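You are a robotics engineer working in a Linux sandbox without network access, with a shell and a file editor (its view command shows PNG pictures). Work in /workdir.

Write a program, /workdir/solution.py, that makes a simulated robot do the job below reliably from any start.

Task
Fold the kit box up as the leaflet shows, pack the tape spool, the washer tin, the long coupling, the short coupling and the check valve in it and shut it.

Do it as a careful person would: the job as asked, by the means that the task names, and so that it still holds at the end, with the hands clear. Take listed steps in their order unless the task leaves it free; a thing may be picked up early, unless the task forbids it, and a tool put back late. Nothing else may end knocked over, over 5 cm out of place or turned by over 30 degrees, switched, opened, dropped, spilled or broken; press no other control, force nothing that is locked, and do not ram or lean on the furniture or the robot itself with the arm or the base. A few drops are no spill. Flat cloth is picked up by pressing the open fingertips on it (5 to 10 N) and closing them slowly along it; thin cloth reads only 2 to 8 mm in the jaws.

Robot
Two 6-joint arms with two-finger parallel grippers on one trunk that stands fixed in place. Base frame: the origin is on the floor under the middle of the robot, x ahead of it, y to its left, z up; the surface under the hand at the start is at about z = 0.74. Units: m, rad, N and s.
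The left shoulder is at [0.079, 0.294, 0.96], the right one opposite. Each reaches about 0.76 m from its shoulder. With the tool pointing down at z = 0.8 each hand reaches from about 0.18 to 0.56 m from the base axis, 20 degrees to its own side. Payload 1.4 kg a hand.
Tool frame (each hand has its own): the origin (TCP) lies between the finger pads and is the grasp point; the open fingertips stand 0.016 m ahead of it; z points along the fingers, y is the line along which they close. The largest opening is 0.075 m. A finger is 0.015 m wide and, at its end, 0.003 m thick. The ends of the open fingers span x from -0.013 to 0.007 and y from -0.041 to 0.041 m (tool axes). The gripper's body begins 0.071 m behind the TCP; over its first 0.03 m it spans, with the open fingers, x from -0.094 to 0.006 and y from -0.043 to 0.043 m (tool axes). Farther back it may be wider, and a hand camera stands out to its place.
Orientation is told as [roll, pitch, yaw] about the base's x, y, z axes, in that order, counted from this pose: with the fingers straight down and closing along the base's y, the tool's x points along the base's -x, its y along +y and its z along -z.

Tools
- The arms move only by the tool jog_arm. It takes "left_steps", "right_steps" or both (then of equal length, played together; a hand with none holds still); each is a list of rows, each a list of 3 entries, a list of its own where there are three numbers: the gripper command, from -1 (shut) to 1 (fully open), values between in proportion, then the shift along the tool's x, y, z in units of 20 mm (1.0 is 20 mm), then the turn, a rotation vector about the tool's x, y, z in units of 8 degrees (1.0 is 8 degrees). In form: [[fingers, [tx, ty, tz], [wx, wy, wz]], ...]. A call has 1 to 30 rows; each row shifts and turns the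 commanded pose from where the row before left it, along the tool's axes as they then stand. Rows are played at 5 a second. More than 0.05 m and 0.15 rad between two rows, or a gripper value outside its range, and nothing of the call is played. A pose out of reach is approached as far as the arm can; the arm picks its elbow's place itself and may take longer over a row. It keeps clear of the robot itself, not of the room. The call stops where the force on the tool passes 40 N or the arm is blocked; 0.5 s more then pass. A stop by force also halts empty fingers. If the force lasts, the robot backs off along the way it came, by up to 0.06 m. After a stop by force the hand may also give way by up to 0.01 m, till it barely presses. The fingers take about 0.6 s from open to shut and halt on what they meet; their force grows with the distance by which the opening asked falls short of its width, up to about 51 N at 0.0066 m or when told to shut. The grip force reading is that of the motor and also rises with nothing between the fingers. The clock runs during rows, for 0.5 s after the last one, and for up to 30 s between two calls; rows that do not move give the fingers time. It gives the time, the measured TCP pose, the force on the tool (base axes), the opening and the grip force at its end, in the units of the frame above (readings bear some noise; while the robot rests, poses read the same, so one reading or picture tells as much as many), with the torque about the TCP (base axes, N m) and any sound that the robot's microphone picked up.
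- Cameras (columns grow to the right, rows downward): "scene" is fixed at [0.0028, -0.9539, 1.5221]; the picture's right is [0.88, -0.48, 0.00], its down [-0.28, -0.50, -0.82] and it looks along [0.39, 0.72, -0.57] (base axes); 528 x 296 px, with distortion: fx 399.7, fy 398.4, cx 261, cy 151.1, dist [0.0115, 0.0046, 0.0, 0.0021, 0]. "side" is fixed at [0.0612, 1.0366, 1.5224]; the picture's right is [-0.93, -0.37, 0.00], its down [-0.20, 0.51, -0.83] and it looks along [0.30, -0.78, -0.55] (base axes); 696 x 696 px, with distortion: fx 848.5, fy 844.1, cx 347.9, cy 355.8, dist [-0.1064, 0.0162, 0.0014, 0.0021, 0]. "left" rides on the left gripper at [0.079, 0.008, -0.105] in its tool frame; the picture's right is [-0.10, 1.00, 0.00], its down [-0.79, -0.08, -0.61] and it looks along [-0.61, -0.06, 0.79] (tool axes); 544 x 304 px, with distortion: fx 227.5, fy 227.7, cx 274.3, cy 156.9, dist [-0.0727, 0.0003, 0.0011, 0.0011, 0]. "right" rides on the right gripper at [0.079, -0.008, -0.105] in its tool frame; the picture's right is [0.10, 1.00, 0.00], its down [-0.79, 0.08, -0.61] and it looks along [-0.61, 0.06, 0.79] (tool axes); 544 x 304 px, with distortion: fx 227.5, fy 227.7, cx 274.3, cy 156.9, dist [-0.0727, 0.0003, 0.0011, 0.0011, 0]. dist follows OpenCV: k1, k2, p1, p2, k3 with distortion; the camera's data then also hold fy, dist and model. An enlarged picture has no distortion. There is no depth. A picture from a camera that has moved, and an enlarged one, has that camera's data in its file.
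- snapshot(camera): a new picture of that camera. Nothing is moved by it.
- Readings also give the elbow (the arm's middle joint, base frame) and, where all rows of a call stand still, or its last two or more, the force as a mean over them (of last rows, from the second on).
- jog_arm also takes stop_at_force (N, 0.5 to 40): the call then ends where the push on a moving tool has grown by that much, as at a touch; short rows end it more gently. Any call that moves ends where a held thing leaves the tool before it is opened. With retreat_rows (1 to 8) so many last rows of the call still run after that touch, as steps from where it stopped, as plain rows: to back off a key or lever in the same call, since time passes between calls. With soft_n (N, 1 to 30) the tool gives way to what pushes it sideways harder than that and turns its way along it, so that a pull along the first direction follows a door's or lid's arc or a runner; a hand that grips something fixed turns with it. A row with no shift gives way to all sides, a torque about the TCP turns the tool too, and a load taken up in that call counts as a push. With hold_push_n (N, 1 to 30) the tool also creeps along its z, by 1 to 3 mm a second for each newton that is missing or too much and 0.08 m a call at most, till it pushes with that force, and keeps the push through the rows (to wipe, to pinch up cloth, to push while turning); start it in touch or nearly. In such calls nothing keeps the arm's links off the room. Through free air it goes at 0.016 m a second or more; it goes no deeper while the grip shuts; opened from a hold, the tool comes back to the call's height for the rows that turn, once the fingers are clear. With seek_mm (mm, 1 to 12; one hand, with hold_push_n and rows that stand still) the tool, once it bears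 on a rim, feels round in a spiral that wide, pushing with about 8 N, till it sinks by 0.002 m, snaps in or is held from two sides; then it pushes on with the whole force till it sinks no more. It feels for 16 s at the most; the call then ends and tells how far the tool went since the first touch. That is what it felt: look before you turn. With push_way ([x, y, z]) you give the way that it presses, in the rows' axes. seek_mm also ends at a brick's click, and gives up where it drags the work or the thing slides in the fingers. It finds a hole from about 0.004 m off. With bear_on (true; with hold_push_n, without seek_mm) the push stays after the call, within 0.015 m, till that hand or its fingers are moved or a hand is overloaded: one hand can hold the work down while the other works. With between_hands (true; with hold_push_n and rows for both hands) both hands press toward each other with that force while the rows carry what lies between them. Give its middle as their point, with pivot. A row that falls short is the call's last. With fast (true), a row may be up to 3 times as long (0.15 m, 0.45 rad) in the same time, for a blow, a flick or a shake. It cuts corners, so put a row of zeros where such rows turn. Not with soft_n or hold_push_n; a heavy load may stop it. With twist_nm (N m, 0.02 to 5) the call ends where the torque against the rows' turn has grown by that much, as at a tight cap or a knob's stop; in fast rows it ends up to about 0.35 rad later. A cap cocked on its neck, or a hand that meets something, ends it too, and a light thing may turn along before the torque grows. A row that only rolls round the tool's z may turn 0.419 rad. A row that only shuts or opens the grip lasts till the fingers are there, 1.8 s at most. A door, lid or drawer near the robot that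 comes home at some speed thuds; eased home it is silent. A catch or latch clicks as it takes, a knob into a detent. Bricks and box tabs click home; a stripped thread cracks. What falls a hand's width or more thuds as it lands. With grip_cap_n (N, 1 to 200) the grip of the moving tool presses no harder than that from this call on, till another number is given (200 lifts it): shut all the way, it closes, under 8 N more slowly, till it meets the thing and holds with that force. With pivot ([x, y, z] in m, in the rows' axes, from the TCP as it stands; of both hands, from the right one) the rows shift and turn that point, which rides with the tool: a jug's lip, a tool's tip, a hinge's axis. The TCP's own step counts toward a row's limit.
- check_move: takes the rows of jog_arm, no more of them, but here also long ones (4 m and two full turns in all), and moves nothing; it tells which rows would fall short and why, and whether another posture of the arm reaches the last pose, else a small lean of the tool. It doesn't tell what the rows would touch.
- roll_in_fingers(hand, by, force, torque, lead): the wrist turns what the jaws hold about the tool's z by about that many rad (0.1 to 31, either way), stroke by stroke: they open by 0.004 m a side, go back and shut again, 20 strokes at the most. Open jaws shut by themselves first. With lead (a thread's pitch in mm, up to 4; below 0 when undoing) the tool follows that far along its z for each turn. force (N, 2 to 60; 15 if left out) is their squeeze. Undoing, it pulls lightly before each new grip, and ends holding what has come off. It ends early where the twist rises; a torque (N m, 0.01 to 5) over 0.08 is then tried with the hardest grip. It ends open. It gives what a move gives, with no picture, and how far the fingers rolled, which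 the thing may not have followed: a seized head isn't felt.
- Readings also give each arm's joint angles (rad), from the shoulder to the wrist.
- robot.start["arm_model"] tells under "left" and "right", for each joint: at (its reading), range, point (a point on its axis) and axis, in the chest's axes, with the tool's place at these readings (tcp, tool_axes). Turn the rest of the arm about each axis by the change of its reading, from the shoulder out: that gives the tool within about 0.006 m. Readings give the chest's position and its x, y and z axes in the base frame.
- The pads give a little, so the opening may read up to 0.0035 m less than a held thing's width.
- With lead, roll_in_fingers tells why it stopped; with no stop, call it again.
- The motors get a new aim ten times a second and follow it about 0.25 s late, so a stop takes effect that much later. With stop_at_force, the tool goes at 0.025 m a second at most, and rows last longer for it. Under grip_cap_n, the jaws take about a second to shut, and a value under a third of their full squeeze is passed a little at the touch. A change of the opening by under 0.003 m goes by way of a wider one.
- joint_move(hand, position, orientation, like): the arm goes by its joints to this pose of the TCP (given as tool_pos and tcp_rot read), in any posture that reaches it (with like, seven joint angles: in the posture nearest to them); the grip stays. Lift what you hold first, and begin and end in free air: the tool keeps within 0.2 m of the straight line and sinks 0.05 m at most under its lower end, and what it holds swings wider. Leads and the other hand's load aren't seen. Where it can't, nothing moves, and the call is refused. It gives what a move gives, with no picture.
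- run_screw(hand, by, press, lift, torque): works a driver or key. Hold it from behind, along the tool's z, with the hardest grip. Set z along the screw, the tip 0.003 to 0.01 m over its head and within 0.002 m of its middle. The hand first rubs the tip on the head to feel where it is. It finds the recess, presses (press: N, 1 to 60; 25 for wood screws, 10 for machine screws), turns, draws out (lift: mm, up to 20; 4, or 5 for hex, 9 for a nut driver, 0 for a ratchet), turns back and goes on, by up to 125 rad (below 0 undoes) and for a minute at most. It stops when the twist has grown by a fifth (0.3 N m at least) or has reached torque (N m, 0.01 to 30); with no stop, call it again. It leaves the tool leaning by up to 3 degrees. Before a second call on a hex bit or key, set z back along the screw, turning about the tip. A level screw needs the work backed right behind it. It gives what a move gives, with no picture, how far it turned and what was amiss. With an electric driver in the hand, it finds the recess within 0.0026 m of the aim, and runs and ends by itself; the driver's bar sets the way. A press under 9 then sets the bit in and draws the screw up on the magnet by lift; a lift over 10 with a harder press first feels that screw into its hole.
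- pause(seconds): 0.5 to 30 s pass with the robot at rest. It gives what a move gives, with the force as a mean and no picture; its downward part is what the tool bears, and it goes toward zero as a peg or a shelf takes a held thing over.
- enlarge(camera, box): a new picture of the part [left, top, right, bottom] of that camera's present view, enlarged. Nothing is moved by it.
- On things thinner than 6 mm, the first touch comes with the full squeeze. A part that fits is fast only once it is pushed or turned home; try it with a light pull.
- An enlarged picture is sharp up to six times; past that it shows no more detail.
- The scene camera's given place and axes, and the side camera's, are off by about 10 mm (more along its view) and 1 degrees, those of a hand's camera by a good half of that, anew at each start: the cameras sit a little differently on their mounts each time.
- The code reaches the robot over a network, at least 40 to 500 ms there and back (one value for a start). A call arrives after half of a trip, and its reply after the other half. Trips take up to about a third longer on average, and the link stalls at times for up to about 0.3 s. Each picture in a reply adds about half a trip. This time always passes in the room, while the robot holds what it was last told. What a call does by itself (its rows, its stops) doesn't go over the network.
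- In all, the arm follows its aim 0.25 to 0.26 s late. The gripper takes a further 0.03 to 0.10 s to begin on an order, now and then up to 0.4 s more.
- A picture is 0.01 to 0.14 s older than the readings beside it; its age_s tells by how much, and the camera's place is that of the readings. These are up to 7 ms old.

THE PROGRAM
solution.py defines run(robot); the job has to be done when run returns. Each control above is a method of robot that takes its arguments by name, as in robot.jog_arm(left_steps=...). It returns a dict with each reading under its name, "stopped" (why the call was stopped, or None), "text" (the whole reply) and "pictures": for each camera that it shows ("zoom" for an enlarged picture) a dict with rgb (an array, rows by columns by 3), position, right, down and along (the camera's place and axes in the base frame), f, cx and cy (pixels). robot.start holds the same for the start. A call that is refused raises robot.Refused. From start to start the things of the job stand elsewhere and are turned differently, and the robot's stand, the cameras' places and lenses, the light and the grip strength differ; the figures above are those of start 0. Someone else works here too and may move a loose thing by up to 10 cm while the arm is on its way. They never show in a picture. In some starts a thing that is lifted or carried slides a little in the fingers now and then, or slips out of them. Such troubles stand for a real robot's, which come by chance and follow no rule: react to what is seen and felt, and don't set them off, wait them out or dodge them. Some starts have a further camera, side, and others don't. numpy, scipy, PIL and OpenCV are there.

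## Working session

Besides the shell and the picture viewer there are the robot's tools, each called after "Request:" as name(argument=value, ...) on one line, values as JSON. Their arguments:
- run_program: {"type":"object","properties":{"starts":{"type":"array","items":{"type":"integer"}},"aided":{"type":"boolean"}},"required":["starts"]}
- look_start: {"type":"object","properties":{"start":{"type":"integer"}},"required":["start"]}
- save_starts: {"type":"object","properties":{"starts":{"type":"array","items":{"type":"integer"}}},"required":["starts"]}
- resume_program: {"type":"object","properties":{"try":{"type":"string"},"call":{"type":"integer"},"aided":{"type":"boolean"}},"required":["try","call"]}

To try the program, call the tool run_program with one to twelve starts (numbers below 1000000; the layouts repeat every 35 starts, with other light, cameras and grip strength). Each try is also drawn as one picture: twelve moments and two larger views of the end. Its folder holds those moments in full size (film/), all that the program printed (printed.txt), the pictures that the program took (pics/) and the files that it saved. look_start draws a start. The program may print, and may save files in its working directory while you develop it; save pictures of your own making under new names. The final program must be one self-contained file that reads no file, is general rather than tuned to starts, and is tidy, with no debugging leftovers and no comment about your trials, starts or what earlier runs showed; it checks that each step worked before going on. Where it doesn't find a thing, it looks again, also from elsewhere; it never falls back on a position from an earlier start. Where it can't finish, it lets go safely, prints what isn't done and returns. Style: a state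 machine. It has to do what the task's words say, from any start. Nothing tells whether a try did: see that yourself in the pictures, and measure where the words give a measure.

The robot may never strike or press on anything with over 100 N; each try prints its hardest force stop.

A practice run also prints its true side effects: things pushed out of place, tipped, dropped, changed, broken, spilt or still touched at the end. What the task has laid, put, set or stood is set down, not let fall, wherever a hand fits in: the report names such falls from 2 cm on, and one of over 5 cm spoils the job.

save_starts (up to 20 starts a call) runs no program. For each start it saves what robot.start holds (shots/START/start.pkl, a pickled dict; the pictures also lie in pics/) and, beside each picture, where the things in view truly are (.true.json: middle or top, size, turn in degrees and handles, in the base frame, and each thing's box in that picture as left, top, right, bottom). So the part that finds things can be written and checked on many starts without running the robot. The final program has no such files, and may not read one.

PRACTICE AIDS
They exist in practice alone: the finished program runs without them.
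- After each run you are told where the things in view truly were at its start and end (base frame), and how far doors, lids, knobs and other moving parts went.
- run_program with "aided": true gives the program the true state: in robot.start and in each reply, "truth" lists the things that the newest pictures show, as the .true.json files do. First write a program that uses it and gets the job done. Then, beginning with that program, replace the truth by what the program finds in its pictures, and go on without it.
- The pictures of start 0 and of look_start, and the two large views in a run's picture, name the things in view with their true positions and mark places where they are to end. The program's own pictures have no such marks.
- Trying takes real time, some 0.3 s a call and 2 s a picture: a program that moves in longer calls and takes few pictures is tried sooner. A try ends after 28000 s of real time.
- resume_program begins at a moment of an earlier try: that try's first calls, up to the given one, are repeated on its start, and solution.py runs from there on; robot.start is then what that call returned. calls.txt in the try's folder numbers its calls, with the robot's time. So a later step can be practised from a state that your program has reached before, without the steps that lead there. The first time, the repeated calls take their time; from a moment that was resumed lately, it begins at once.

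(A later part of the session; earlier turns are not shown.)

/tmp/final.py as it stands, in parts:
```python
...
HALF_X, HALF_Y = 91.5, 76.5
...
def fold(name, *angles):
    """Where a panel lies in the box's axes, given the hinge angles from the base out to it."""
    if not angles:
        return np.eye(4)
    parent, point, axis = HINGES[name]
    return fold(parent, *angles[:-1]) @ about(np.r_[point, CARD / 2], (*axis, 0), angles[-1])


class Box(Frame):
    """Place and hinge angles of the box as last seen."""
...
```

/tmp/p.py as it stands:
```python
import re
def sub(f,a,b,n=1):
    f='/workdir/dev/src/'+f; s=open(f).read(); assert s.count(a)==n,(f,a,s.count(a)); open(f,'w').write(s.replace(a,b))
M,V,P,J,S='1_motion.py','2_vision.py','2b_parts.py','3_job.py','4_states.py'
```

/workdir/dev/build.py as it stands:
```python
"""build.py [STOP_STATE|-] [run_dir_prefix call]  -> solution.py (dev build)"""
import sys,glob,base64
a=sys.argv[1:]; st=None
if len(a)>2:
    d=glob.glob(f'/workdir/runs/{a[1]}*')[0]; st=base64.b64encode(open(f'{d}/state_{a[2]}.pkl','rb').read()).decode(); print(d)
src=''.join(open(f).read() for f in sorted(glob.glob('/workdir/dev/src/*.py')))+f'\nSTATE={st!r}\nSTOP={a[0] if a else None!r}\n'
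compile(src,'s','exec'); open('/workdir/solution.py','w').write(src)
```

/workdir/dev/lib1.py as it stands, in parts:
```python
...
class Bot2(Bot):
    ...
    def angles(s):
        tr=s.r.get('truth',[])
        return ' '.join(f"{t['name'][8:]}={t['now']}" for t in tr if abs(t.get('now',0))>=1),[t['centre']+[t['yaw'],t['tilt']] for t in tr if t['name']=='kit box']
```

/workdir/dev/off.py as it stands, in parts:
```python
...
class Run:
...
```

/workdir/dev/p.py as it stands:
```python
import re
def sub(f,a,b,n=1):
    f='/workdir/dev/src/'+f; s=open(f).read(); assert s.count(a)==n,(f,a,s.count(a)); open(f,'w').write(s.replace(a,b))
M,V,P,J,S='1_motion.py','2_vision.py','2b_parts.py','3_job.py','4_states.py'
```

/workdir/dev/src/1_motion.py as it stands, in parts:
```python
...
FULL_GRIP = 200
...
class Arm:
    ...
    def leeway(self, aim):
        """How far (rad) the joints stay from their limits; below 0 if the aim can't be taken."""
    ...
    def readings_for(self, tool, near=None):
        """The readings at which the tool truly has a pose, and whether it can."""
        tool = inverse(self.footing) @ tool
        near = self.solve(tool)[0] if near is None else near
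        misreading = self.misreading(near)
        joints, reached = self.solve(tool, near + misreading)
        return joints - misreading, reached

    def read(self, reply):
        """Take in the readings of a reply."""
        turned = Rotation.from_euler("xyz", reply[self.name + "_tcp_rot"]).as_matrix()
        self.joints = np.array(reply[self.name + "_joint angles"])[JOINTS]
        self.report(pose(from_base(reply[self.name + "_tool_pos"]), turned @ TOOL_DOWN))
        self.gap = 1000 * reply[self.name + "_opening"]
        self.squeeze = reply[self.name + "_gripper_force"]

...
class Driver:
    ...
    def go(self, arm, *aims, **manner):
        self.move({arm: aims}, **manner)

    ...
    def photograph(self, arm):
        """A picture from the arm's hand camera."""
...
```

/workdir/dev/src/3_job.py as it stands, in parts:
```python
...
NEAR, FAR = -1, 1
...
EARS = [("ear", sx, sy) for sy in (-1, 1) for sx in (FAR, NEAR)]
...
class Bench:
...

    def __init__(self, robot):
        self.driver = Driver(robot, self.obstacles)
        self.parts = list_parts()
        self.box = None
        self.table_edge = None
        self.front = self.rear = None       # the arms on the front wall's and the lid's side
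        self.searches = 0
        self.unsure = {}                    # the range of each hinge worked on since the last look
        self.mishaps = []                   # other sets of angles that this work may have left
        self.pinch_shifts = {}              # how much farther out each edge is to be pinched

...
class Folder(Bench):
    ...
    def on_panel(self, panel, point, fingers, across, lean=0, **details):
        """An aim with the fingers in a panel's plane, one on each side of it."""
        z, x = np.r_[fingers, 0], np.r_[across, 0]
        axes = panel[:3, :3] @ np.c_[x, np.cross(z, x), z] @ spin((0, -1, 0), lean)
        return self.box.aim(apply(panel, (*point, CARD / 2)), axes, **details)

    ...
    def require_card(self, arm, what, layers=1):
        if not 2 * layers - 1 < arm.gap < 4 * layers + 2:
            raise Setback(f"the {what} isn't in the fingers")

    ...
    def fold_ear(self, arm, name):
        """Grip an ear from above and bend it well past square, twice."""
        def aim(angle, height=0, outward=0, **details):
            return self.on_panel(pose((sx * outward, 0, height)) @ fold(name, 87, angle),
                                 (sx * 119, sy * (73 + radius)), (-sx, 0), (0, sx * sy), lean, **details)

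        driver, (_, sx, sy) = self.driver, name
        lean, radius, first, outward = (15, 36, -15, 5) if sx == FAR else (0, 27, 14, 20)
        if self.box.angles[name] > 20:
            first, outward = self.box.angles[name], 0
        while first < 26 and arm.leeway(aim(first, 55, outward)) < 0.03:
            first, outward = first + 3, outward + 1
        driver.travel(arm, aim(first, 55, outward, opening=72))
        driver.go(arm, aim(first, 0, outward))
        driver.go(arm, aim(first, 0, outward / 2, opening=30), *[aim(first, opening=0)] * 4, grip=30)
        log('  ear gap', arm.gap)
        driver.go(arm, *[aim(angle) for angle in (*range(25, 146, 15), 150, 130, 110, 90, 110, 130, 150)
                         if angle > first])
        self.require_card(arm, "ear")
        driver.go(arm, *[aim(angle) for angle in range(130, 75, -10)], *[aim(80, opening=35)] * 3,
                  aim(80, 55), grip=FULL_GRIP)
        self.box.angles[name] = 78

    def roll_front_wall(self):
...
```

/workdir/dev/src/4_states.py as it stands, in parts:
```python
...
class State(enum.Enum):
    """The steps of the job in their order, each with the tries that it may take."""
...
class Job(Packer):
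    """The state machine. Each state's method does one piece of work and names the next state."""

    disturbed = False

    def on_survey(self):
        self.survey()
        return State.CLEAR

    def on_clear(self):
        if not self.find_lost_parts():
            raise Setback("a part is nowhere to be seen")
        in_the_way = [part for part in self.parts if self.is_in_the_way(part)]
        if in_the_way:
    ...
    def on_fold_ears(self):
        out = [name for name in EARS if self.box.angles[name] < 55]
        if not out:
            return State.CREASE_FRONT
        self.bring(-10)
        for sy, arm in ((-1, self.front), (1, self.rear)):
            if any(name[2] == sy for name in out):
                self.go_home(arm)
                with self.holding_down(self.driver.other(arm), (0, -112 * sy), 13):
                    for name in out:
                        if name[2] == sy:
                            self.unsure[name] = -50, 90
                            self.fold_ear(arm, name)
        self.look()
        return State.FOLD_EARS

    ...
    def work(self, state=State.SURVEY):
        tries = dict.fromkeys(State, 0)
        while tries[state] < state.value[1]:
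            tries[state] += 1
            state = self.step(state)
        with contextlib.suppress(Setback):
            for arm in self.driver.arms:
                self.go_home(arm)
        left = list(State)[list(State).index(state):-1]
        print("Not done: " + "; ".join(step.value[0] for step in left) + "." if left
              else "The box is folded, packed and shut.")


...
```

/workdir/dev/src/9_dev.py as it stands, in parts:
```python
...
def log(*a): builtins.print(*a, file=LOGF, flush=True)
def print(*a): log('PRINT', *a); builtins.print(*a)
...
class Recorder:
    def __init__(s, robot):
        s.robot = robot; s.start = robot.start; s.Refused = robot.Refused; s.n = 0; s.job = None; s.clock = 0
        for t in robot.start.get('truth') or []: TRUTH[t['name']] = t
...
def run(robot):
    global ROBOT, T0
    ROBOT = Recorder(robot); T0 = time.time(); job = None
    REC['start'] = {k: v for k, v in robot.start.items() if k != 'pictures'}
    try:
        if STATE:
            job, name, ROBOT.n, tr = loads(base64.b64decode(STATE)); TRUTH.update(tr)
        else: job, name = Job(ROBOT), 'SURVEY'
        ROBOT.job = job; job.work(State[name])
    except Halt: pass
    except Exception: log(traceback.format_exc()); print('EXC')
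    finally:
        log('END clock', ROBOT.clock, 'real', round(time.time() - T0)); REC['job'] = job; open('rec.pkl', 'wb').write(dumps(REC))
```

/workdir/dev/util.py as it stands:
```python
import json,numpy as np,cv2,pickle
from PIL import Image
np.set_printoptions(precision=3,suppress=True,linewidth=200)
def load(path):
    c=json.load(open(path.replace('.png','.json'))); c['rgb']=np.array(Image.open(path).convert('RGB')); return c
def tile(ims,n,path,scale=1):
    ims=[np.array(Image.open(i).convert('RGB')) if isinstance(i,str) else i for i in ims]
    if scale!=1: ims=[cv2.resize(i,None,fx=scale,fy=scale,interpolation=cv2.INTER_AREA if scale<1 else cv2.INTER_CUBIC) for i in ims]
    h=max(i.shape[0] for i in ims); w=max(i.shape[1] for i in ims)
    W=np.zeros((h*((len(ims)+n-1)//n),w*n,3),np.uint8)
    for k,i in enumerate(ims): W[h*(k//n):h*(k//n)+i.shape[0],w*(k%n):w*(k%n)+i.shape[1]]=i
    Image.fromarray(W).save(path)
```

```bash
cd /workdir; grep -n "def hand_hulls" -A16 dev/src/1_motion.py; grep -n "def leeway" -A14 dev/src/1_motion.py; sed -n 1,60p dev/src/2_vision.py; awk '/== FOLD_EARS/{p=1} /== CREASE_FRONT/{p=0} p' runs/078_start110/log.txt | cut -c1-200; cat dev/off.py
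```

```text
114:def hand_hulls(opening):
115-    """Convex pieces of the hand in tool axes; the camera comes last."""
116-    sections = [(-9, 3, 16), (-24, 7, -8), (-55, 17, -42), (-94, 23, -62), (-94, 23, -75)]
117-    hulls = [[(x, side * (opening / 2 + y), z) for back, thickness, z in pair
118-              for x in (back, 6) for y in (0, thickness)]
119-             for side in (1, -1) for pair in zip(sections, sections[1:])]
120-    for block in (((-84, 6), (-50, 50), (-90, -71)), ((-73, -15), (-29, 29), (-195, -90)),
121-                  ((-15, 79), (-8, 8), (-133, -112)), ((69, 102), (-20, 20), (-130, -97))):
122-        hulls.append(list(itertools.product(*block)))
123-    return [np.array(hull, float) for hull in hulls]
124-
125-
126-def clear_of_trunk(tool):
127-    """The pose, shifted ahead as far as it takes to keep the hand off the robot's trunk."""
128-    nearest = apply(tool, np.vstack(hand_hulls(40)))[:, 0].min()
129-    return pose((max(0, TRUNK_FRONT + 4 - nearest), 0, 0)) @ tool
130-
234:    def leeway(self, aim):
235-        """How far (rad) the joints stay from their limits; below 0 if the aim can't be taken."""
236-        joints, reached = self.readings_for(aim.tool)
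237-        hand = apply(aim.tool, np.vstack(hand_hulls(aim.opening or 0)))
238-        if not reached or hand[hand[:, 2] < 200, 0].min(initial=np.inf) < TRUNK_FRONT:
239-            return -1
240-        return min((joints - self.limits[:, 0] - (0, 0, 0.3, 0, 0, 0)).min(),
241-                   (self.limits[:, 1] - joints).min())
242-
243-    def weight(self, joints):
244-        """Torque of gravity on each joint."""
245-        tool, jacobian, points = self.forward(joints)
246-        masses = [0, 1.4, 1.0, 0.45, 0.4, 0.7]
247-        centres = np.vstack([(points[:4] + points[1:5]) / 2, points[5], apply(tool, (-40, 0, -95))])
248-        moments = [masses[i:] @ (centres[i:] - points[i]) for i in range(6)]
# ---------------------------------------------------------------- the box

CARD = 3.0
WALL = 51.0             # height of the walls
FLAP = 43.0             # width of the lid's wings and flap
HALF_X, HALF_Y = 91.5, 76.5
LID_START, LID_END, WING_X = 127.5, 270.5, 86.9


def describe_blank():
    """Hinges (parent, point, axis) and panel outlines of the flat blank.

    The origin is the middle of the base, y points to the lid and x away from the robot.
    """
    def rectangle(x0, x1, y0, y1):
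        return [(x0, y0), (x1, y0), (x1, y1), (x0, y1)]

    hinges = {"front": ("base", (0, -HALF_Y), (-1, 0)), "top": ("front", (0, -127.5), (-1, 0)),
              "inner": ("top", (0, -134.2), (-1, 0)), "back": ("base", (0, HALF_Y), (1, 0)),
              "lid": ("back", (0, LID_START), (1, 0)), "flap": ("lid", (0, LID_END), (1, 0))}
    panels = [("base", rectangle(-HALF_X, HALF_X, -HALF_Y, HALF_Y)),
              ("front", rectangle(-93, 93, -127.5, -HALF_Y)),
              ("top", rectangle(-89.5, 89.5, -134.2, -127.5)),
              ("inner", [(-86.5, -182.5), (86.5, -182.5), (89, -134.2), (-89, -134.2)]),
              ("back", rectangle(-91.3, 91.3, HALF_Y, LID_START)),
              ("lid", rectangle(-88, 88, LID_START, LID_END)),
              ("flap", [(-82.5, LID_END), (82.5, LID_END), (70.5, 313.3), (-70.5, 313.3)])]
    wing = [(WING_X, 134), (96, 136), (104.5, 141.5), (113, 151), (121.5, 164), (130, 181),
            (130, 247), (WING_X, 264.4)]
    ear = [(95.2, 73), (141, 73), (141, 112), (131, 132), (95.2, 132)]
    for sx in (-1, 1):
        hinges["side", sx] = ("base", (sx * HALF_X, 0), (0, -sx))
        hinges["wing", sx] = ("lid", (sx * WING_X, 0), (0, -sx))
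        panels += [(("side", sx), rectangle(sx * HALF_X, sx * 142.2, -73.7, 73.7)),
                   (("wing", sx), np.multiply(wing, (sx, 1))),
                   ("inner", rectangle(sx * 34, sx * 68, -185.7, -175))]
        for sy in (-1, 1):
            hinges["ear", sx, sy] = (("side", sx), (0, sy * 73), (sy, 0))
            panels.append((("ear", sx, sy), np.multiply(ear, (sx, sy))))
    return hinges, [(name, np.c_[outline, np.full(len(outline), CARD / 2)])
                    for name, outline in panels]


def sample_edges(spacing=5):
    """Panel number, point and direction of samples along all panel edges."""
    samples = []
    for number, (_, outline) in enumerate(PANELS):
        for first, second in zip(outline, np.roll(outline, -1, axis=0)):
            length = np.linalg.norm(second - first)
            count = int(length / spacing) if length > 9 else 0
            samples += [(number, first + (second - first) * (i + 0.5) / count,
                         (second - first) / length) for i in range(count)]
    return [np.array(column) for column in zip(*samples)]


HINGES, PANELS = describe_blank()
EDGE_PANELS, EDGE_POINTS, EDGE_DIRECTIONS = sample_edges()
PANEL_MIDDLES = np.array([outline.mean(axis=0) for _, outline in PANELS])
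PANEL_SOLIDS = [np.vstack([outline - UP * CARD / 2, outline + UP * CARD / 2])
                for _, outline in PANELS]
== FOLD_EARS call 251 clock 530.5 real 528
    . 256 carry_by_wall x=384 y=-10
  FIT#13 0.94 383.3 -9.4 0.2 (384 -10 0) Sn=89(90) EnF=-41(-40) EnB=3(-40) Sf=88(90) EfF=-40(-39) EfB=-38(-39)
    . 268 fold_ear EfF=-28
  ear gap 25.8
    . 269 fold_ear Sf=86 EfF=133
    . 270 fold_ear EfF=149
    . 271 fold_ear EfF=80
    . 274 fold_ear EnF=-23
  ear gap 25.8
    . 275 fold_ear Sn=86 EnF=146 x=382 y=-16
    . 276 fold_ear EnF=150 x=380
    . 277 fold_ear EnF=82
    . 285 fold_ear EfB=-24
  ear gap 27.599999999999998
    . 286 fold_ear EfB=133
    . 287 fold_ear EfB=149 y=-14
    . 288 fold_ear EfB=79 x=378
    . 291 fold_ear Sn=91 EnB=-9
  ear gap 27.599999999999998
    . 292 fold_ear Sn=87 EnB=145 y=-11
    . 293 fold_ear EnB=149
    . 294 fold_ear EnB=81
  FIT#14 0.95 377.2 -9.7 0.1 (378 -11 0) Sn=87(88) EnF=80(82) EnB=77(81) Sf=84(85) EfF=81(79) EfB=80(79)
== FOLD_EARS call 299 clock 691.7 real 702
"""offline access to recorded runs, with the present sources"""
import os,sys,glob,pickle,json
sys.path.insert(0,'/workdir/dev')
from PIL import Image
from util import tile
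os.makedirs('/tmp/off',exist_ok=True); os.chdir('/tmp/off'); STATE=None; STOP=None
exec(''.join(open(f).read() for f in sorted(glob.glob('/workdir/dev/src/*.py'))))
os.chdir('/workdir'); np.set_printoptions(legacy='1.25')
class Run:
    def __init__(s,d):
        s.d=d=glob.glob(f'/workdir/runs/{d}')[0]; s.rec=loads(open(d+'/rec.pkl','rb').read()); s.pics=s.rec['pics']; s.calls=s.rec['calls']; s.job=s.rec['job']
        f=[x for x in sorted(glob.glob(d+'/pics/*.png'),key=lambda x:int(x.split('/')[-1].split('_')[0])) if '/000_' not in x and ('left' in x.split('/')[-1] or 'right' in x.split('/')[-1])]
        s.files=f[len(f)-len(s.pics):]
    def hand(s,i): return s.files[i].split('_')[-1][:-4]
    def rgb(s,i): return np.array(Image.open(s.files[i]).convert('RGB'))
    def picture(s,i,camera=None):
        p=s.pics[i]; r=Picture(dict(p['raw'],rgb=s.rgb(i)),p['camera'],p['blockers']); REC['pics'].clear()
        if camera is not None: r.camera=camera
        return r
def draw(p,box=None,camera=None):
    im=np.clip(p.rgb,0,255).astype(np.uint8); im[~p.valid]=im[~p.valid]//2+np.uint8([0,0,70])
    if box is not None:
        for T,(n,o) in zip(box.panel_poses(),PANELS): cv2.polylines(im,[np.int32(16*p.project(apply(T,o),camera))],True,(255,0,0),1,cv2.LINE_AA,4)
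    return im
def tips(R,ns,hands=None,box=None):
    """believed fingertip (box axes) against the wanted one"""
    for c in R.calls:
        if c['n'] in ns and c['name']=='jog_arm':
            fits=[f for f in R.rec['fits'] if R.calls[R.pics[f['pics'][-1]]['call']]['n']<=c['n']]
            b=box or (fits[-1]['box'] if fits else R.job.box); out=[]
            for a in R.job.driver.arms:
                if a.name+'_steps' in c['args'] and (hands is None or a.name in hands):
                    a=copy.copy(a); a.heading=c['arms'][a.name]['heading']; a.read(c['r']); W=a.true_pose(c['arms'][a.name]['wanted'])
                    w=b.local(apply(W,TIP)); out+=[a.name[0],w.round(),'err',(b.local(apply(a.tool,TIP))-w).round(1),'F',(c['arms'][a.name]['wrench'][:3]@b.transform[:3,:3]).round(1),'w',round(a.gap,1)]
            print(c['n'],c['by'][:9],*out)
```

```bash
cd /workdir; cat > dev/e43.py <<'E'
exec(open('/workdir/dev/off.py').read())
for run in ('078_start110','078_start89','070_start7'):
  R=Run(run); job=R.job
  for bx,by,byaw in ((385,-10,0),(373,-22,-4),(373,3,4),(410,-10,0)):
    job.box=Box(bx,by*job.box.mirror,byaw,job.box.mirror)
    for sx in (FAR,NEAR):
        name=('ear',sx,1); arm=job.rear; sy=1
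        lean, radius = (15, 36) if sx == FAR else (0, 27)
        def aim(angle,h,radius): return job.on_panel(fold(name, 87, angle),(sx * (119+h), sy * (73 + radius)), (-sx, 0), (0, sx * sy), lean,opening=0)
        out=[]
        for a in (-15,14,90,150,160,170):
            j,ok=arm.readings_for(aim(a,0,radius).tool); out.append(f'{a}:{arm.leeway(aim(a,0,radius)):.2f}')
        print(run,job.box.mirror,bx,by,sx,*out,np.round(j,2).tolist())
print(arm.limits.round(2).tolist())
E
python dev/e43.py
```

```text
078_start110 1 385 -10 1 -15:0.52 14:0.75 90:0.85 150:0.40 160:0.26 170:0.09 [0.59, 1.16, 0.77, 1.34, 1.76, 1.97]
078_start110 1 385 -10 -1 -15:-1.00 14:0.13 90:0.88 150:0.84 160:0.85 170:0.86 [0.92, 0.62, 1.79, 0.68, 1.59, -0.49]
078_start110 1 373 -22 1 -15:0.49 14:0.73 90:0.84 150:0.39 160:0.29 170:0.11 [0.63, 1.18, 0.74, 1.35, 1.77, 1.95]
078_start110 1 373 -22 -1 -15:-1.00 14:0.18 90:0.88 150:0.85 160:0.85 170:0.87 [0.95, 0.62, 1.8, 0.67, 1.59, -0.53]
078_start110 1 373 3 1 -15:0.64 14:0.85 90:0.90 150:0.38 160:0.20 170:0.03 [0.57, 1.03, 1.03, 1.23, 1.75, 2.03]
078_start110 1 373 3 -1 -15:-1.00 14:0.03 90:0.92 150:0.87 160:0.88 170:0.88 [0.94, 0.59, 1.86, 0.65, 1.59, -0.41]
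078_start110 1 410 -10 1 -15:0.41 14:0.67 90:0.78 150:0.29 160:0.16 170:-1.00 [0.56, 1.49, 0.11, 1.53, 1.77, 1.95]
078_start110 1 410 -10 -1 -15:-1.00 14:0.17 90:0.84 150:0.80 160:0.81 170:0.83 [0.87, 0.67, 1.71, 0.71, 1.59, -0.54]
078_start89 1 385 -10 1 -15:0.44 14:0.68 90:0.78 150:0.31 160:0.20 170:0.07 [0.58, 1.25, 0.6, 1.46, 1.78, 1.97]
078_start89 1 385 -10 -1 -15:-1.00 14:0.14 90:0.83 150:0.79 160:0.79 170:0.81 [0.9, 0.65, 1.75, 0.73, 1.6, -0.5]
078_start89 1 373 -22 1 -15:0.40 14:0.65 90:0.77 150:0.31 160:0.19 170:0.06 [0.62, 1.27, 0.56, 1.48, 1.78, 1.94]
078_start89 1 373 -22 -1 -15:-1.00 14:0.19 90:0.83 150:0.79 160:0.80 170:0.81 [0.94, 0.64, 1.77, 0.72, 1.6, -0.54]
078_start89 1 373 3 1 -15:0.56 14:0.78 90:0.84 150:0.38 160:0.21 170:0.03 [0.56, 1.09, 0.93, 1.31, 1.77, 2.03]
078_start89 1 373 3 -1 -15:-1.00 14:0.04 90:0.87 150:0.82 160:0.82 170:0.83 [0.92, 0.61, 1.82, 0.7, 1.6, -0.42]
078_start89 1 410 -10 1 -15:0.30 14:0.58 90:0.71 150:0.16 160:-1.00 170:-1.00 [0.56, 1.35, 0.4, 1.47, 1.78, 1.95]
078_start89 1 410 -10 -1 -15:-1.00 14:0.18 90:0.78 150:0.74 160:0.75 170:0.77 [0.86, 0.7, 1.66, 0.77, 1.6, -0.55]
070_start7 -1 385 -10 1 -15:0.36 14:0.61 90:0.71 150:0.22 160:0.08 170:-1.00 [0.58, 1.49, 0.12, 1.6, 1.79, 1.88]
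070_start7 -1 385 -10 -1 -15:-1.00 14:0.23 90:0.77 150:0.73 160:0.74 170:0.75 [0.89, 0.69, 1.7, 0.79, 1.62, -0.6]
070_start7 -1 373 -22 1 -15:0.47 14:0.69 90:0.73 150:0.24 160:0.13 170:-1.00 [0.6, 1.29, 0.55, 1.54, 1.78, 1.96]
070_start7 -1 373 -22 -1 -15:-1.00 14:-1.00 90:0.77 150:0.71 160:0.72 170:0.73 [0.94, 0.71, 1.65, 0.81, 1.62, -0.48]
070_start7 -1 373 3 1 -15:0.36 14:0.61 90:0.76 150:0.31 160:0.20 170:0.08 [0.58, 1.23, 0.66, 1.45, 1.8, 1.81]
070_start7 -1 373 3 -1 -15:-1.00 14:0.35 90:0.81 150:0.78 160:0.79 170:0.81 [0.88, 0.62, 1.82, 0.73, 1.62, -0.68]
070_start7 -1 410 -10 1 -15:0.19 14:0.50 90:0.64 150:-0.17 160:-1.00 170:-1.00 [0.55, 1.36, 0.4, 1.48, 1.8, 1.86]
070_start7 -1 410 -10 -1 -15:-1.00 14:0.27 90:0.72 150:0.68 160:0.70 170:0.71 [0.85, 0.74, 1.6, 0.82, 1.62, -0.65]
[[-2.58, 3.02], [-1.54, 2.06], [0.03, 3.05], [-1.54, 1.54], [0.03, 3.11], [-2.06, 2.06]]
```

```bash
cd /workdir; cat > dev/e43.py <<'E'
exec(open('/workdir/dev/off.py').read())
for run in ('078_start110','070_start7'):
  R=Run(run); job=R.job
  for bx,by,byaw in ((385,-10,0),(373,3,4),(410,-22,0)):
    job.box=Box(bx,by*job.box.mirror,byaw,job.box.mirror)
    for lean in (25,15,5,0,-5):
        sx=FAR; name=('ear',sx,1); arm=job.rear; sy=1; radius=44
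        def aim(angle,h,radius): return job.on_panel(fold(name, 87, angle),(sx * (119+h), sy * (73 + radius)), (-sx, 0), (0, sx * sy), lean,opening=0)
        out=[]
        for a in (-15,90,150,160,165,170):
            j,ok=arm.readings_for(aim(a,8,radius).tool); out.append(f'{a}:{arm.leeway(aim(a,8,radius)):.2f}')
        print(run[4:],bx,by,lean,*out,np.round(j,2).tolist(), aim(90,0,radius).tool[:3,2].round(2).tolist())
E
python dev/e43.py; grep -n "def plan" -A48 dev/src/1_motion.py
```

```text
start110 385 -10 25 -15:0.52 90:1.09 150:0.29 160:0.09 165:-1.00 170:-1.00 [0.66, 1.33, 0.4, 1.53, 1.91, 2.04] [0.37, -0.0, -0.93]
start110 385 -10 15 -15:0.50 90:0.84 150:0.36 160:0.24 165:0.16 170:0.07 [0.6, 1.19, 0.7, 1.4, 1.76, 1.99] [0.21, -0.0, -0.98]
start110 385 -10 5 -15:0.45 90:0.57 150:0.41 160:0.31 165:0.23 170:0.14 [0.54, 1.06, 0.94, 1.2, 1.61, 1.92] [0.03, -0.0, -1.0]
start110 385 -10 0 -15:0.42 90:0.42 150:0.42 160:0.34 165:0.26 170:0.17 [0.51, 1.03, 1.03, 1.12, 1.53, 1.89] [-0.05, 0.0, -1.0]
start110 385 -10 -5 -15:0.38 90:0.26 150:0.43 160:0.38 165:0.29 170:0.20 [0.48, 1.0, 1.1, 1.05, 1.44, 1.86] [-0.14, 0.0, -0.99]
start110 373 3 25 -15:0.60 90:1.13 150:0.28 160:0.11 165:0.02 170:-1.00 [0.64, 1.2, 0.68, 1.51, 1.89, 2.04] [0.37, 0.03, -0.93]
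start110 373 3 15 -15:0.61 90:0.89 150:0.36 160:0.19 165:0.10 170:0.02 [0.58, 1.04, 0.97, 1.27, 1.75, 2.04] [0.21, 0.01, -0.98]
start110 373 3 5 -15:0.56 90:0.65 150:0.43 160:0.26 165:0.17 170:0.09 [0.52, 0.95, 1.17, 1.09, 1.6, 1.97] [0.03, 0.0, -1.0]
start110 373 3 0 -15:0.52 90:0.53 150:0.47 160:0.29 165:0.21 170:0.12 [0.49, 0.91, 1.24, 1.02, 1.52, 1.94] [-0.05, -0.0, -1.0]
start110 373 3 -5 -15:0.48 90:0.39 150:0.50 160:0.33 165:0.24 170:0.15 [0.46, 0.89, 1.31, 0.94, 1.44, 1.91] [-0.14, -0.01, -0.99]
start110 410 -22 25 -15:0.40 90:1.03 150:0.08 160:-1.00 165:-1.00 170:-1.00 [0.65, 1.34, 0.4, 1.41, 1.91, 2.04] [0.37, -0.0, -0.93]
start110 410 -22 15 -15:0.36 90:0.75 150:0.19 160:-1.00 165:-1.00 170:-1.00 [0.59, 1.33, 0.4, 1.44, 1.76, 1.98] [0.21, -0.0, -0.98]
start110 410 -22 5 -15:0.30 90:0.45 150:0.24 160:0.19 165:0.16 170:0.13 [0.54, 1.28, 0.51, 1.41, 1.61, 1.91] [0.03, -0.0, -1.0]
start110 410 -22 0 -15:0.26 90:0.26 150:0.25 160:0.25 165:0.25 170:0.17 [0.51, 1.2, 0.68, 1.29, 1.53, 1.89] [-0.05, 0.0, -1.0]
start110 410 -22 -5 -15:0.20 90:-1.00 150:0.26 160:0.30 165:0.29 170:0.20 [0.48, 1.15, 0.8, 1.19, 1.44, 1.86] [-0.14, 0.0, -0.99]
start7 385 -10 25 -15:0.36 90:0.98 150:0.09 160:-1.00 165:-1.00 170:-1.00 [0.65, 1.35, 0.4, 1.5, 1.94, 1.96] [0.37, 0.0, -0.93]
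start7 385 -10 15 -15:0.33 90:0.71 150:0.18 160:0.02 165:-1.00 170:-1.00 [0.59, 1.34, 0.4, 1.57, 1.79, 1.9] [0.21, 0.0, -0.98]
start7 385 -10 5 -15:0.28 90:0.42 150:0.22 160:0.18 165:0.16 170:0.13 [0.53, 1.21, 0.67, 1.4, 1.64, 1.83] [0.03, 0.0, -1.0]
start7 385 -10 0 -15:0.24 90:0.24 150:0.24 160:0.23 165:0.23 170:0.23 [0.5, 1.15, 0.8, 1.3, 1.56, 1.8] [-0.05, 0.0, -1.0]
start7 385 -10 -5 -15:0.19 90:0.00 150:0.24 160:0.28 165:0.30 170:0.29 [0.47, 1.11, 0.89, 1.22, 1.47, 1.77] [-0.14, -0.0, -0.99]
start7 373 3 25 -15:0.32 90:1.03 150:0.24 160:0.02 165:-1.00 170:-1.00 [0.65, 1.35, 0.4, 1.55, 1.95, 1.91] [0.37, 0.03, -0.93]
start7 373 3 15 -15:0.33 90:0.75 150:0.28 160:0.16 165:0.10 170:0.02 [0.59, 1.26, 0.57, 1.52, 1.8, 1.83] [0.21, 0.01, -0.98]
start7 373 3 5 -15:0.31 90:0.46 150:0.29 160:0.25 165:0.23 170:0.21 [0.53, 1.13, 0.83, 1.32, 1.64, 1.76] [0.03, 0.0, -1.0]
start7 373 3 0 -15:0.29 90:0.29 150:0.29 160:0.29 165:0.29 170:0.29 [0.5, 1.1, 0.91, 1.25, 1.56, 1.73] [-0.05, -0.0, -1.0]
start7 373 3 -5 -15:0.26 90:0.10 150:0.28 160:0.31 165:0.33 170:0.35 [0.47, 1.07, 0.98, 1.19, 1.48, 1.7] [-0.14, -0.01, -0.99]
start7 410 -22 25 -15:0.18 90:0.90 150:-1.00 160:-1.00 165:-1.00 170:-1.00 [0.64, 1.36, 0.4, 1.47, 1.94, 1.96] [0.37, 0.0, -0.93]
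start7 410 -22 15 -15:0.11 90:0.61 150:-1.00 160:-1.00 165:-1.00 170:-1.00 [0.58, 1.35, 0.4, 1.47, 1.79, 1.89] [0.21, 0.0, -0.98]
start7 410 -22 5 -15:-1.00 90:0.25 150:-1.00 160:-1.00 165:-1.00 170:-1.00 [0.53, 1.35, 0.4, 1.48, 1.64, 1.82] [0.03, 0.0, -1.0]
start7 410 -22 0 -15:-1.00 90:-1.00 150:-1.00 160:-1.00 165:-1.00 170:-1.00 [0.5, 1.36, 0.4, 1.48, 1.56, 1.8] [-0.05, 0.0, -1.0]
start7 410 -22 -5 -15:-1.00 90:-1.00 150:-1.00 160:-1.00 165:-0.24 170:-0.02 [0.47, 1.41, 0.31, 1.51, 1.47, 1.77] [-0.14, -0.0, -0.99]
308:    def plan(self, aims, stride, twist):
309-        """Commands (pose, opening), one a row, that take the tool through the aims."""
310-        rows, command = [], self.command
311-        for aim in aims:
312-            path = straight(self.target, aim.tool, stride, twist)
313-            if aim.opening is not None:
314-                self.opening = aim.opening
315-            for tool, wrench in zip(path, np.linspace(self.wrench, aim.wrench, len(path) + 1)[1:]):
316-                joints, reached = self.readings_for(tool, self.wanted)
317-                if not reached:
318-                    raise Setback(f"the {self.name} hand can't reach {tool[:3, 3].round()}")
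319-                self.steer(joints - self.wanted, 3e-4)
320-                stops = [(joints, wrench)] if rows else [(self.wanted, self.wrench), (joints, wrench)]
321-                for self.wanted, self.wrench in stops:
322-                    ahead = self.forward(np.clip(self.wanted + self.lead(self.wanted, self.wrench),
323-                                                 *(self.limits + (0.025, -0.025)).T))[0]
324-                    rows += [(step, self.opening) for step in straight(command, ahead, 45, 0.14)]
325-                    command = ahead
326-        return rows + rows[-1:]
327-
328-
329-class Driver:
330-    """Plays planned moves on the robot and keeps both arms' readings current."""
331-
332-    def __init__(self, robot, obstacles):
333-        self.robot = robot
334-        self.obstacles = obstacles          # gives points on all that stands on the table
335-        self.arms = [Arm(name, robot.start) for name in ("left", "right")]
336-        self.clicks = 0
337-
338-    def other(self, arm):
339-        return self.arms[arm is self.arms[0]]
340-
341-    def call(self, control, **arguments):
342-        try:
343-            reply = getattr(self.robot, control)(**arguments)
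344-        except self.robot.Refused as refusal:
345-            raise Setback(f"{control} was refused: {refusal}") from None
346-        self.clicks += sum(line.count("click") for line in reply["text"].split("\n")
347-                           if "heard" in line)
348-        return reply
349-
350-    def move(self, ways, stride=20, twist=None, grip=None, carrying=False):
351-        """Take each arm through its list of aims; stride and twist are per row."""
352-        twist = twist or min(0.1, stride / 125)
353-        before = {arm: dict(vars(arm)) for arm in ways}
354-        try:
355-            plans = {arm: arm.plan(aims, stride, twist) for arm, aims in ways.items()}
356-        except Setback:
```

```bash
cd /workdir; cat > /tmp/ed.py <<'E'
exec(open('/workdir/dev/p.py').read())
sub(J,'''        """Grip an ear from above and bend it well past square, twice."""''','''        """Grip an ear from above and bend it well past square, twice.

        The back wall would jam under an ear that sticks out, so a back ear is then held by its
        corner, where the fingers let it come nearer to the side wall.
        """''')
sub(J,'(sx * 119, sy * (73 + radius)), (-sx, 0), (0, sx * sy), lean, **details)','(sx * (HALF_X + level), sy * (73 + radius)), (-sx, 0), (0, sx * sy), lean, **details)')
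sub(J,'''        lean, radius, first, outward = (15, 36, -15, 5) if sx == FAR else (0, 27, 14, 20)
''','''        lean, radius, first, outward = (15, 36, -15, 5) if sx == FAR else (0, 27, 14, 20)
        level, last = 27.5, 150
''')
sub(J,'''        driver.go(arm, *[aim(angle) for angle in (*range(25, 146, 15), 150, 130, 110, 90, 110, 130, 150)
                         if angle > first])
        self.require_card(arm, "ear")
        driver.go(arm, *[aim(angle) for angle in range(130, 75, -10)], *[aim(80, opening=35)] * 3,
                  aim(80, 55), grip=FULL_GRIP)
        self.box.angles[name] = 78
''','''        driver.go(arm, *[aim(angle) for angle in (*range(25, 146, 15), last, 130, 110, 90) if angle > first])
        if sy > 0:
            driver.go(arm, aim(80), *[aim(80, opening=20)] * 3)
            lean, radius, level, last = 3, 40 + 2 * sx, 38, 164
            driver.go(arm, aim(80), *[aim(80, opening=0)] * 6)
        driver.go(arm, *map(aim, (110, 130, 145, last)))
        driver.photograph(arm)  # DEV
        log('  ear gap', arm.gap)
        self.require_card(arm, "ear")
        self.box.angles[name] = rest = 0.53 * last
        driver.go(arm, *map(aim, np.linspace(last, rest, 8)[1:]), *[aim(rest, opening=35)] * 3,
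                  aim(rest, 55), grip=FULL_GRIP)
''')
E
python /tmp/ed.py; python dev/build.py CREASE_FRONT 078_start110 251
```

```text
/workdir/runs/078_start110
```

Request:
resume_program(try="078_start110", call=251, aided=true)

```text
start 110: the program ran to its end; ended at 706 s after 60 calls; force stops 4, the hardest at 46 N; side effects: none; picture: runs/079_start110/film.png
truly, at the start (base frame, m): kit box middle [0.422, -0.029, 0.741], turned -6.0 degrees; tape spool middle [0.32, 0.316, 0.748], turned 39.0 degrees; kit box inside top [0.422, -0.028, 0.743], turned -6.0 degrees; washer tin middle [0.704, 0.182, 0.75], turned -8.0 degrees; long coupling middle [0.329, -0.274, 0.761], turned 87.0 degrees; short coupling middle [0.564, -0.265, 0.754], turned 12.0 degrees; check valve middle [0.623, -0.028, 0.752], turned 87.0 degrees; kit box left back ear middle [0.315, 0.083, 0.741], turned to 0.0 degrees (shut 90.0, open 0.0); kit box left front ear middle [0.295, -0.12, 0.741], turned to -0.0 degrees (shut 90.0, open 0.0); kit box left lid wing middle [0.335, 0.182, 0.741], turned to 0.0 degrees (shut 90.0, open 0.0); kit box left side middle [0.305, -0.018, 0.741], turned to 0.0 degrees (shut 90.0, open 0.0); kit box front wall middle [0.412, -0.131, 0.741], turned to -0.0 degrees (shut 90.0, open 0.0); kit box wall top middle [0.409, -0.16, 0.741], turned to -0.0 degrees (shut 90.0, open 0.0); kit box back wall middle [0.432, 0.073, 0.741], turned to -0.0 degrees (shut 90.0, open 0.0); kit box inner wall middle [0.406, -0.188, 0.741], turned to -0.0 degrees (shut 90.0, open 0.0); kit box lid middle [0.441, 0.169, 0.741], turned to 0.0 degrees (shut 90.0, open 0.0)
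truly, at the end (base frame, m): kit box middle [0.379, -0.011, 0.742], turned 0.0 degrees; tape spool middle [0.319, 0.384, 0.748], turned 55.0 degrees; kit box inside top [0.379, -0.009, 0.743], turned 0.0 degrees; washer tin middle [0.704, 0.182, 0.75], turned -8.0 degrees; long coupling middle [0.318, -0.38, 0.761], turned 66.0 degrees; short coupling middle [0.502, -0.386, 0.754], turned 1.0 degrees; check valve middle [0.412, -0.383, 0.752], turned 65.0 degrees; kit box right front ear middle [0.443, -0.09, 0.769], turned to 79.6 degrees (shut 90.0, open 0.0); kit box wall top middle [0.378, -0.142, 0.742], turned to 0.4 degrees (shut 90.0, open 0.0); kit box front wall middle [0.378, -0.113, 0.742], turned to -0.0 degrees (shut 90.0, open 0.0); kit box inner wall middle [0.378, -0.171, 0.742], turned to -0.0 degrees (shut 90.0, open 0.0); kit box left front ear middle [0.315, -0.088, 0.768], turned to 82.0 degrees (shut 90.0, open 0.0); kit box right side middle [0.472, -0.012, 0.767], turned to 86.5 degrees (shut 90.0, open 0.0); kit box lid flap middle [0.38, 0.281, 0.742], turned to 0.0 degrees (shut 90.0, open 0.0); kit box left lid wing middle [0.273, 0.192, 0.742], turned to 0.2 degrees (shut 90.0, open 0.0); kit box lid middle [0.38, 0.188, 0.741], turned to -0.0 degrees (shut 90.0, open 0.0)
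truly, parts that move: kit box left back ear turns from 90 (shut) to 0 (open) degrees: 0 at the start, -78.8 to 162.9 on the way, 86.9 at the end; kit box left front ear turns from 90 (shut) to 0 (open) degrees: -0 at the start, -78.8 to 150 on the way, 82 at the end; kit box left lid wing turns from 90 (shut) to 0 (open) degrees: 0 at the start, 0 to 0.3 on the way, 0.2 at the end; kit box left side turns from 90 (shut) to 0 (open) degrees: 0 at the start, 0 to 161.3 on the way, 88.7 at the end; kit box front wall turns from 90 (shut) to 0 (open) degrees: -0 at the start, -0.1 to 0.2 on the way, -0 at the end; kit box wall top turns from 90 (shut) to 0 (open) degrees: -0 at the start, -0 to 0.4 on the way, 0.4 at the end; kit box back wall turns from 90 (shut) to 0 (open) degrees: -0 at the start, -0.4 to 1 on the way, 0 at the end; kit box inner wall turns from 90 (shut) to 0 (open) degrees: -0 at the start, -0 to -0 on the way, -0 at the end
```

```bash
cd /workdir; cat runs/079*/log.txt | cut -c1-200
```

```text
== FOLD_EARS call 251 clock 0 real 0
    . 252 go_home Sn=90 EnF=-40 EnB=-40 Sf=90 EfF=-39 EfB=-39 x=391 y=-115
    . 255 carry_by_wall x=389
    . 256 carry_by_wall x=384 y=-9
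  FIT#0 0.93 383.3 -8.9 0.2 (384 -9 0) Sn=88(90) EnF=-42(-40) EnB=3(-40) Sf=89(90) EfF=-40(-39) EfB=-38(-39)
    . 268 fold_ear EfF=-30
  ear gap 26.9
    . 269 fold_ear Sf=86 EfF=133
    . 270 fold_ear EfF=90
    . 271 fold_ear EfF=149
  ear gap 2.3
    . 273 fold_ear EfF=80
    . 276 fold_ear Sn=94 EnF=-21
  ear gap 20.9
    . 277 fold_ear Sn=86 EnF=146 x=380 y=-14
    . 278 fold_ear EnF=92
    . 279 fold_ear EnF=150
  ear gap 2.3
    . 281 fold_ear EnF=82 y=-16
    . 289 fold_ear EfB=-24
  ear gap 27.400000000000002
    . 290 fold_ear EfB=133
    . 291 fold_ear EfB=90 y=-14
    . 292 fold_ear EfB=73
    . 293 fold_ear Sf=84 EfB=80 x=378
    . 294 fold_ear EfB=164
  ear gap 2.3
    . 296 fold_ear Sf=86 EfB=86
    . 299 fold_ear Sn=90 EnB=-6
  ear gap 27.400000000000002
    . 300 fold_ear Sn=87 EnB=144 y=-11
    . 301 fold_ear EnB=90
    . 302 fold_ear EnB=76
    . 303 fold_ear EnB=80
    . 304 fold_ear EnB=163
  ear gap 2.1
    . 306 fold_ear EnB=87
  FIT#1 0.95 378.2 -9.6 -0.4 (379 -11 0) Sn=87(89) EnF=82(82) EnB=88(87) Sf=86(86) EfF=82(80) EfB=88(86)
== FOLD_EARS call 311 clock 705.5 real 171
== CREASE_FRONT call 311 clock 705.5 real 171
END clock 705.5 real 171
```

```bash
cd /workdir; cat > /tmp/ed.py <<'E'
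exec(open('/workdir/dev/p.py').read())
sub(J,'''            lean, radius, level, last = 3, 40 + 2 * sx, 38, 164
''','''            lean, radius, level = 3, 40 + 2 * sx, 38
            last = next((angle for angle in (168, 164, 160) if arm.leeway(aim(angle)) > 0.08), 156)
''')
sub(J,'''        driver.photograph(arm)  # DEV
        log('  ear gap', arm.gap)
''','''        log('  ear gap', arm.gap, last)
''')
sub(J,'''        log('  ear gap', arm.gap)
''','')
sub(S,'''        out = [name for name in EARS if self.box.angles[name] < 55]
''','''        least = {-1: 55, 1: 89 - 3 * self.tries[State.FOLD_EARS]}
        out = [name for name in EARS if self.box.angles[name] < least[name[2]]]
''')
sub(S,'''    disturbed = False

''','''    def __init__(self, robot):
        super().__init__(robot)
        self.tries = dict.fromkeys(State, 0)
        self.disturbed = False

''')
sub(S,'''        tries = dict.fromkeys(State, 0)
        while tries[state] < state.value[1]:
            tries[state] += 1
''','''        while self.tries[state] < state.value[1]:
            self.tries[state] += 1
''')
sub('9_dev.py',"ROBOT.job = job; job.work","job.tries = dict.fromkeys(State, 0); vars(job).setdefault('disturbed', False)\n        ROBOT.job = job; job.work")
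E
python /tmp/ed.py; python dev/build.py - 078_start110 251
```

```text
/workdir/runs/078_start110
```

Request:
resume_program(try="078_start110", call=251, aided=true)

```text
start 110: the program ran to its end; ended at 1429 s after 387 calls; force stops 0; side effects: none; picture: runs/080_start110/film.png
truly, at the start (base frame, m): kit box middle [0.422, -0.029, 0.741], turned -6.0 degrees; tape spool middle [0.32, 0.316, 0.748], turned 39.0 degrees; kit box inside top [0.422, -0.028, 0.743], turned -6.0 degrees; washer tin middle [0.704, 0.182, 0.75], turned -8.0 degrees; long coupling middle [0.329, -0.274, 0.761], turned 87.0 degrees; short coupling middle [0.564, -0.265, 0.754], turned 12.0 degrees; check valve middle [0.623, -0.028, 0.752], turned 87.0 degrees; kit box left back ear middle [0.315, 0.083, 0.741], turned to 0.0 degrees (shut 90.0, open 0.0); kit box left front ear middle [0.295, -0.12, 0.741], turned to -0.0 degrees (shut 90.0, open 0.0); kit box left lid wing middle [0.335, 0.182, 0.741], turned to 0.0 degrees (shut 90.0, open 0.0); kit box left side middle [0.305, -0.018, 0.741], turned to 0.0 degrees (shut 90.0, open 0.0); kit box front wall middle [0.412, -0.131, 0.741], turned to -0.0 degrees (shut 90.0, open 0.0); kit box wall top middle [0.409, -0.16, 0.741], turned to -0.0 degrees (shut 90.0, open 0.0); kit box back wall middle [0.432, 0.073, 0.741], turned to -0.0 degrees (shut 90.0, open 0.0); kit box inner wall middle [0.406, -0.188, 0.741], turned to -0.0 degrees (shut 90.0, open 0.0); kit box lid middle [0.441, 0.169, 0.741], turned to 0.0 degrees (shut 90.0, open 0.0)
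truly, at the end (base frame, m): kit box middle [0.387, -0.045, 0.741], turned -1.0 degrees; tape spool middle [0.349, -0.063, 0.751], turned 84.0 degrees; kit box inside top [0.387, -0.043, 0.743], turned -1.0 degrees; washer tin middle [0.425, -0.066, 0.753], turned -62.0 degrees; long coupling middle [0.379, -0.014, 0.764], turned 111.0 degrees; check valve middle [0.336, -0.004, 0.755], turned -175.0 degrees; kit box wall top middle [0.386, -0.118, 0.793], turned to 86.3 degrees (shut 90.0, open 0.0); kit box left front ear middle [0.324, -0.118, 0.767], turned to 89.6 degrees (shut 90.0, open 0.0); kit box front wall middle [0.386, -0.122, 0.767], turned to 89.5 degrees (shut 90.0, open 0.0); kit box inner wall middle [0.386, -0.115, 0.768], turned to 94.2 degrees (shut 90.0, open 0.0); kit box lid flap middle [0.386, -0.111, 0.766], turned to 83.6 degrees (shut 90.0, open 0.0); kit box lid middle [0.387, -0.038, 0.79], turned to 94.7 degrees (shut 90.0, open 0.0); kit box left side middle [0.295, -0.044, 0.767], turned to 90.2 degrees (shut 90.0, open 0.0); kit box left lid wing middle [0.3, -0.039, 0.77], turned to 91.7 degrees (shut 90.0, open 0.0); kit box left back ear middle [0.325, 0.029, 0.767], turned to 89.5 degrees (shut 90.0, open 0.0); kit box back wall middle [0.388, 0.033, 0.767], turned to 87.7 degrees (shut 90.0, open 0.0)
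truly, parts that move: kit box left back ear turns from 90 (shut) to 0 (open) degrees: 0 at the start, -40.3 to 167.1 on the way, 89.5 at the end; kit box left front ear turns from 90 (shut) to 0 (open) degrees: -0 at the start, -40.3 to 149.9 on the way, 89.6 at the end; kit box left lid wing turns from 90 (shut) to 0 (open) degrees: 0 at the start, 0 to 172 on the way, 91.7 at the end; kit box left side turns from 90 (shut) to 0 (open) degrees: 0 at the start, 0 to 90.4 on the way, 90.2 at the end; kit box front wall turns from 90 (shut) to 0 (open) degrees: -0 at the start, -0.1 to 91.5 on the way, 89.5 at the end; kit box wall top turns from 90 (shut) to 0 (open) degrees: -0 at the start, -0 to 96.9 on the way, 86.3 at the end; kit box back wall turns from 90 (shut) to 0 (open) degrees: -0 at the start, -1.5 to 90.5 on the way, 87.7 at the end; kit box inner wall turns from 90 (shut) to 0 (open) degrees: -0 at the start, -0 to 111.5 on the way, 94.2 at the end
The box is folded, packed and shut.
```

```bash
cd /workdir; f=$(ls -d runs/080*)/log.txt; awk '/== FOLD_EARS/{p=1} /== CREASE_FRONT/{p=0} /== CREASE_BACK/{p=1} /== PACK/{p=0} /== CHECK/{p=1} p' $f | grep -v "^  down\|^  tuck\|inside" | cut -c1-200; grep PRINT $f
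```

```text
== FOLD_EARS call 251 clock 0 real 0
    . 252 go_home Sn=90 EnF=-40 EnB=-40 Sf=90 EfF=-39 EfB=-39 x=391 y=-115
    . 256 carry_by_wall x=384 y=-9
  FIT#0 0.93 383.7 -8.5 0.3 (384 -9 0) Sn=89(90) EnF=-41(-40) EnB=3(-40) Sf=89(90) EfF=-40(-39) EfB=-38(-39)
    . 268 fold_ear EfF=-23
    . 269 fold_ear Sf=86 EfF=133
    . 270 fold_ear EfF=90
    . 271 fold_ear EfF=149
  ear gap 2.3 150
    . 272 fold_ear EfF=80
    . 275 fold_ear EnF=3 x=382
    . 276 fold_ear Sn=87 EnF=146 y=-12
    . 277 fold_ear EnF=92
    . 278 fold_ear EnF=150
  ear gap 2.3 150
    . 279 fold_ear EnF=82
    . 287 fold_ear EfB=-24
    . 288 fold_ear EfB=133
    . 289 fold_ear EfB=90
    . 290 fold_ear EfB=73
    . 291 fold_ear EfB=80
    . 292 fold_ear EfB=166
  ear gap 2.3 168
    . 293 fold_ear EfB=88
    . 296 fold_ear Sn=90 EnB=-13
    . 297 fold_ear Sn=87 EnB=145
    . 298 fold_ear EnB=91
    . 299 fold_ear EnB=76
    . 300 fold_ear EnB=80
    . 301 fold_ear EnB=167
  ear gap 2.3 168
    . 302 fold_ear EnB=88
  FIT#1 0.95 380.6 -8.9 0.1 (381 -11 0) Sn=87(88) EnF=82(82) EnB=88(88) Sf=86(87) EfF=82(80) EfB=90(88)
== FOLD_EARS call 307 clock 706.0 real 184
== CREASE_BACK call 497 clock 1102.1 real 489
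    . 501 carry_by_wall y=-26
    . 502 carry_by_wall back=48 x=396 y=15
    . 503 carry_by_wall x=392 y=-31
    . 504 carry_by_wall x=385 y=-35
  FIT#18 0.88 384.7 -33.7 0.3 (385 -35 0) front=90(90) top=85(84) inner=95(96) back=16(48) flap=51(51) Sn=89(90) Wn=91(92) EnF=84(90) EnB=86(87) Sf=89(90) Wf=91(92) EfF=85(90) EfB=92(87)
== CREASE_BACK call 509 clock 1135.3 real 512
== CHECK call 581 clock 1310.6 real 645
  FIT#19 0.90 386.0 -33.4 0.2 (387 -35 0) front=90(90) top=85(84) inner=95(95) back=14(15) flap=51(51) Sn=89(90) Wn=90(92) EnF=84(90) EnB=86(87) Sf=89(90) Wf=91(92) EfF=85(90) EfB=92(87)
== SHUT call 588 clock 1325.2 real 656
    . 594 raise_lid lid=10
    . 595 raise_lid y=-37
    . 596 raise_lid lid=61
    . 597 tuck_flap back=90
    . 598 tuck_flap lid=72
    . 599 tuck_flap back=87
    . 604 tuck_flap lid=68
  before tuck 23.721555075821687 [   0.3 -113.7   73.8] [-1.6 85.9 36.5]
    . 607 tuck_flap flap=56
    . 608 tuck_flap lid=64 flap=71
    . 609 tuck_flap back=90 lid=60 flap=87
    . 610 tuck_flap flap=99 y=-39
    part 612 tuck_flap washer tin [427 -58  13]
    . 612 tuck_flap lid=62 flap=106
    part 613 tuck_flap long coupling [380 -11  24]
    . 613 tuck_flap flap=110 y=-42
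    part 614 tuck_flap tape spool [349 -64  11]
    part 614 tuck_flap washer tin [426 -67  13]
    part 614 tuck_flap short coupling [433  -8  17]
    . 614 tuck_flap lid=65 flap=115 y=-46
    . 615 tuck_flap lid=68 flap=112
    . 616 tuck_flap lid=70
    . 617 tuck_flap back=86 lid=80 flap=109
    . 619 tuck_flap flap=94
    . 621 tuck_flap lid=95 flap=85
  pressed [ -6.3 -57.7  50.5]
  FIT#20 0.85 386.1 -43.1 -0.8 (387 -45 -1) front=90(90) top=85(83) inner=95(96) back=88(88) lid=95(95) flap=87(85) Sn=89(90) Wn=90(92) EnF=84(90) EnB=86(90) Sf=89(90) Wf=91(91) EfF=85(90) EfB=92(90)
== PRESS_HOME call 628 clock 1409.8 real 751
  FIT#21 0.86 386.2 -43.8 -0.7 (387 -45 -1) front=90(90) top=85(86) inner=95(94) back=87(88) lid=95(95) flap=87(84) Sn=90(90) Wn=90(92) EnF=85(90) EnB=86(90) Sf=89(90) Wf=91(91) EfF=85(90) EfB=92(90)
PRINT The box is folded, packed and shut.
END clock 1429.2 real 767
PRINT The box is folded, packed and shut.
```

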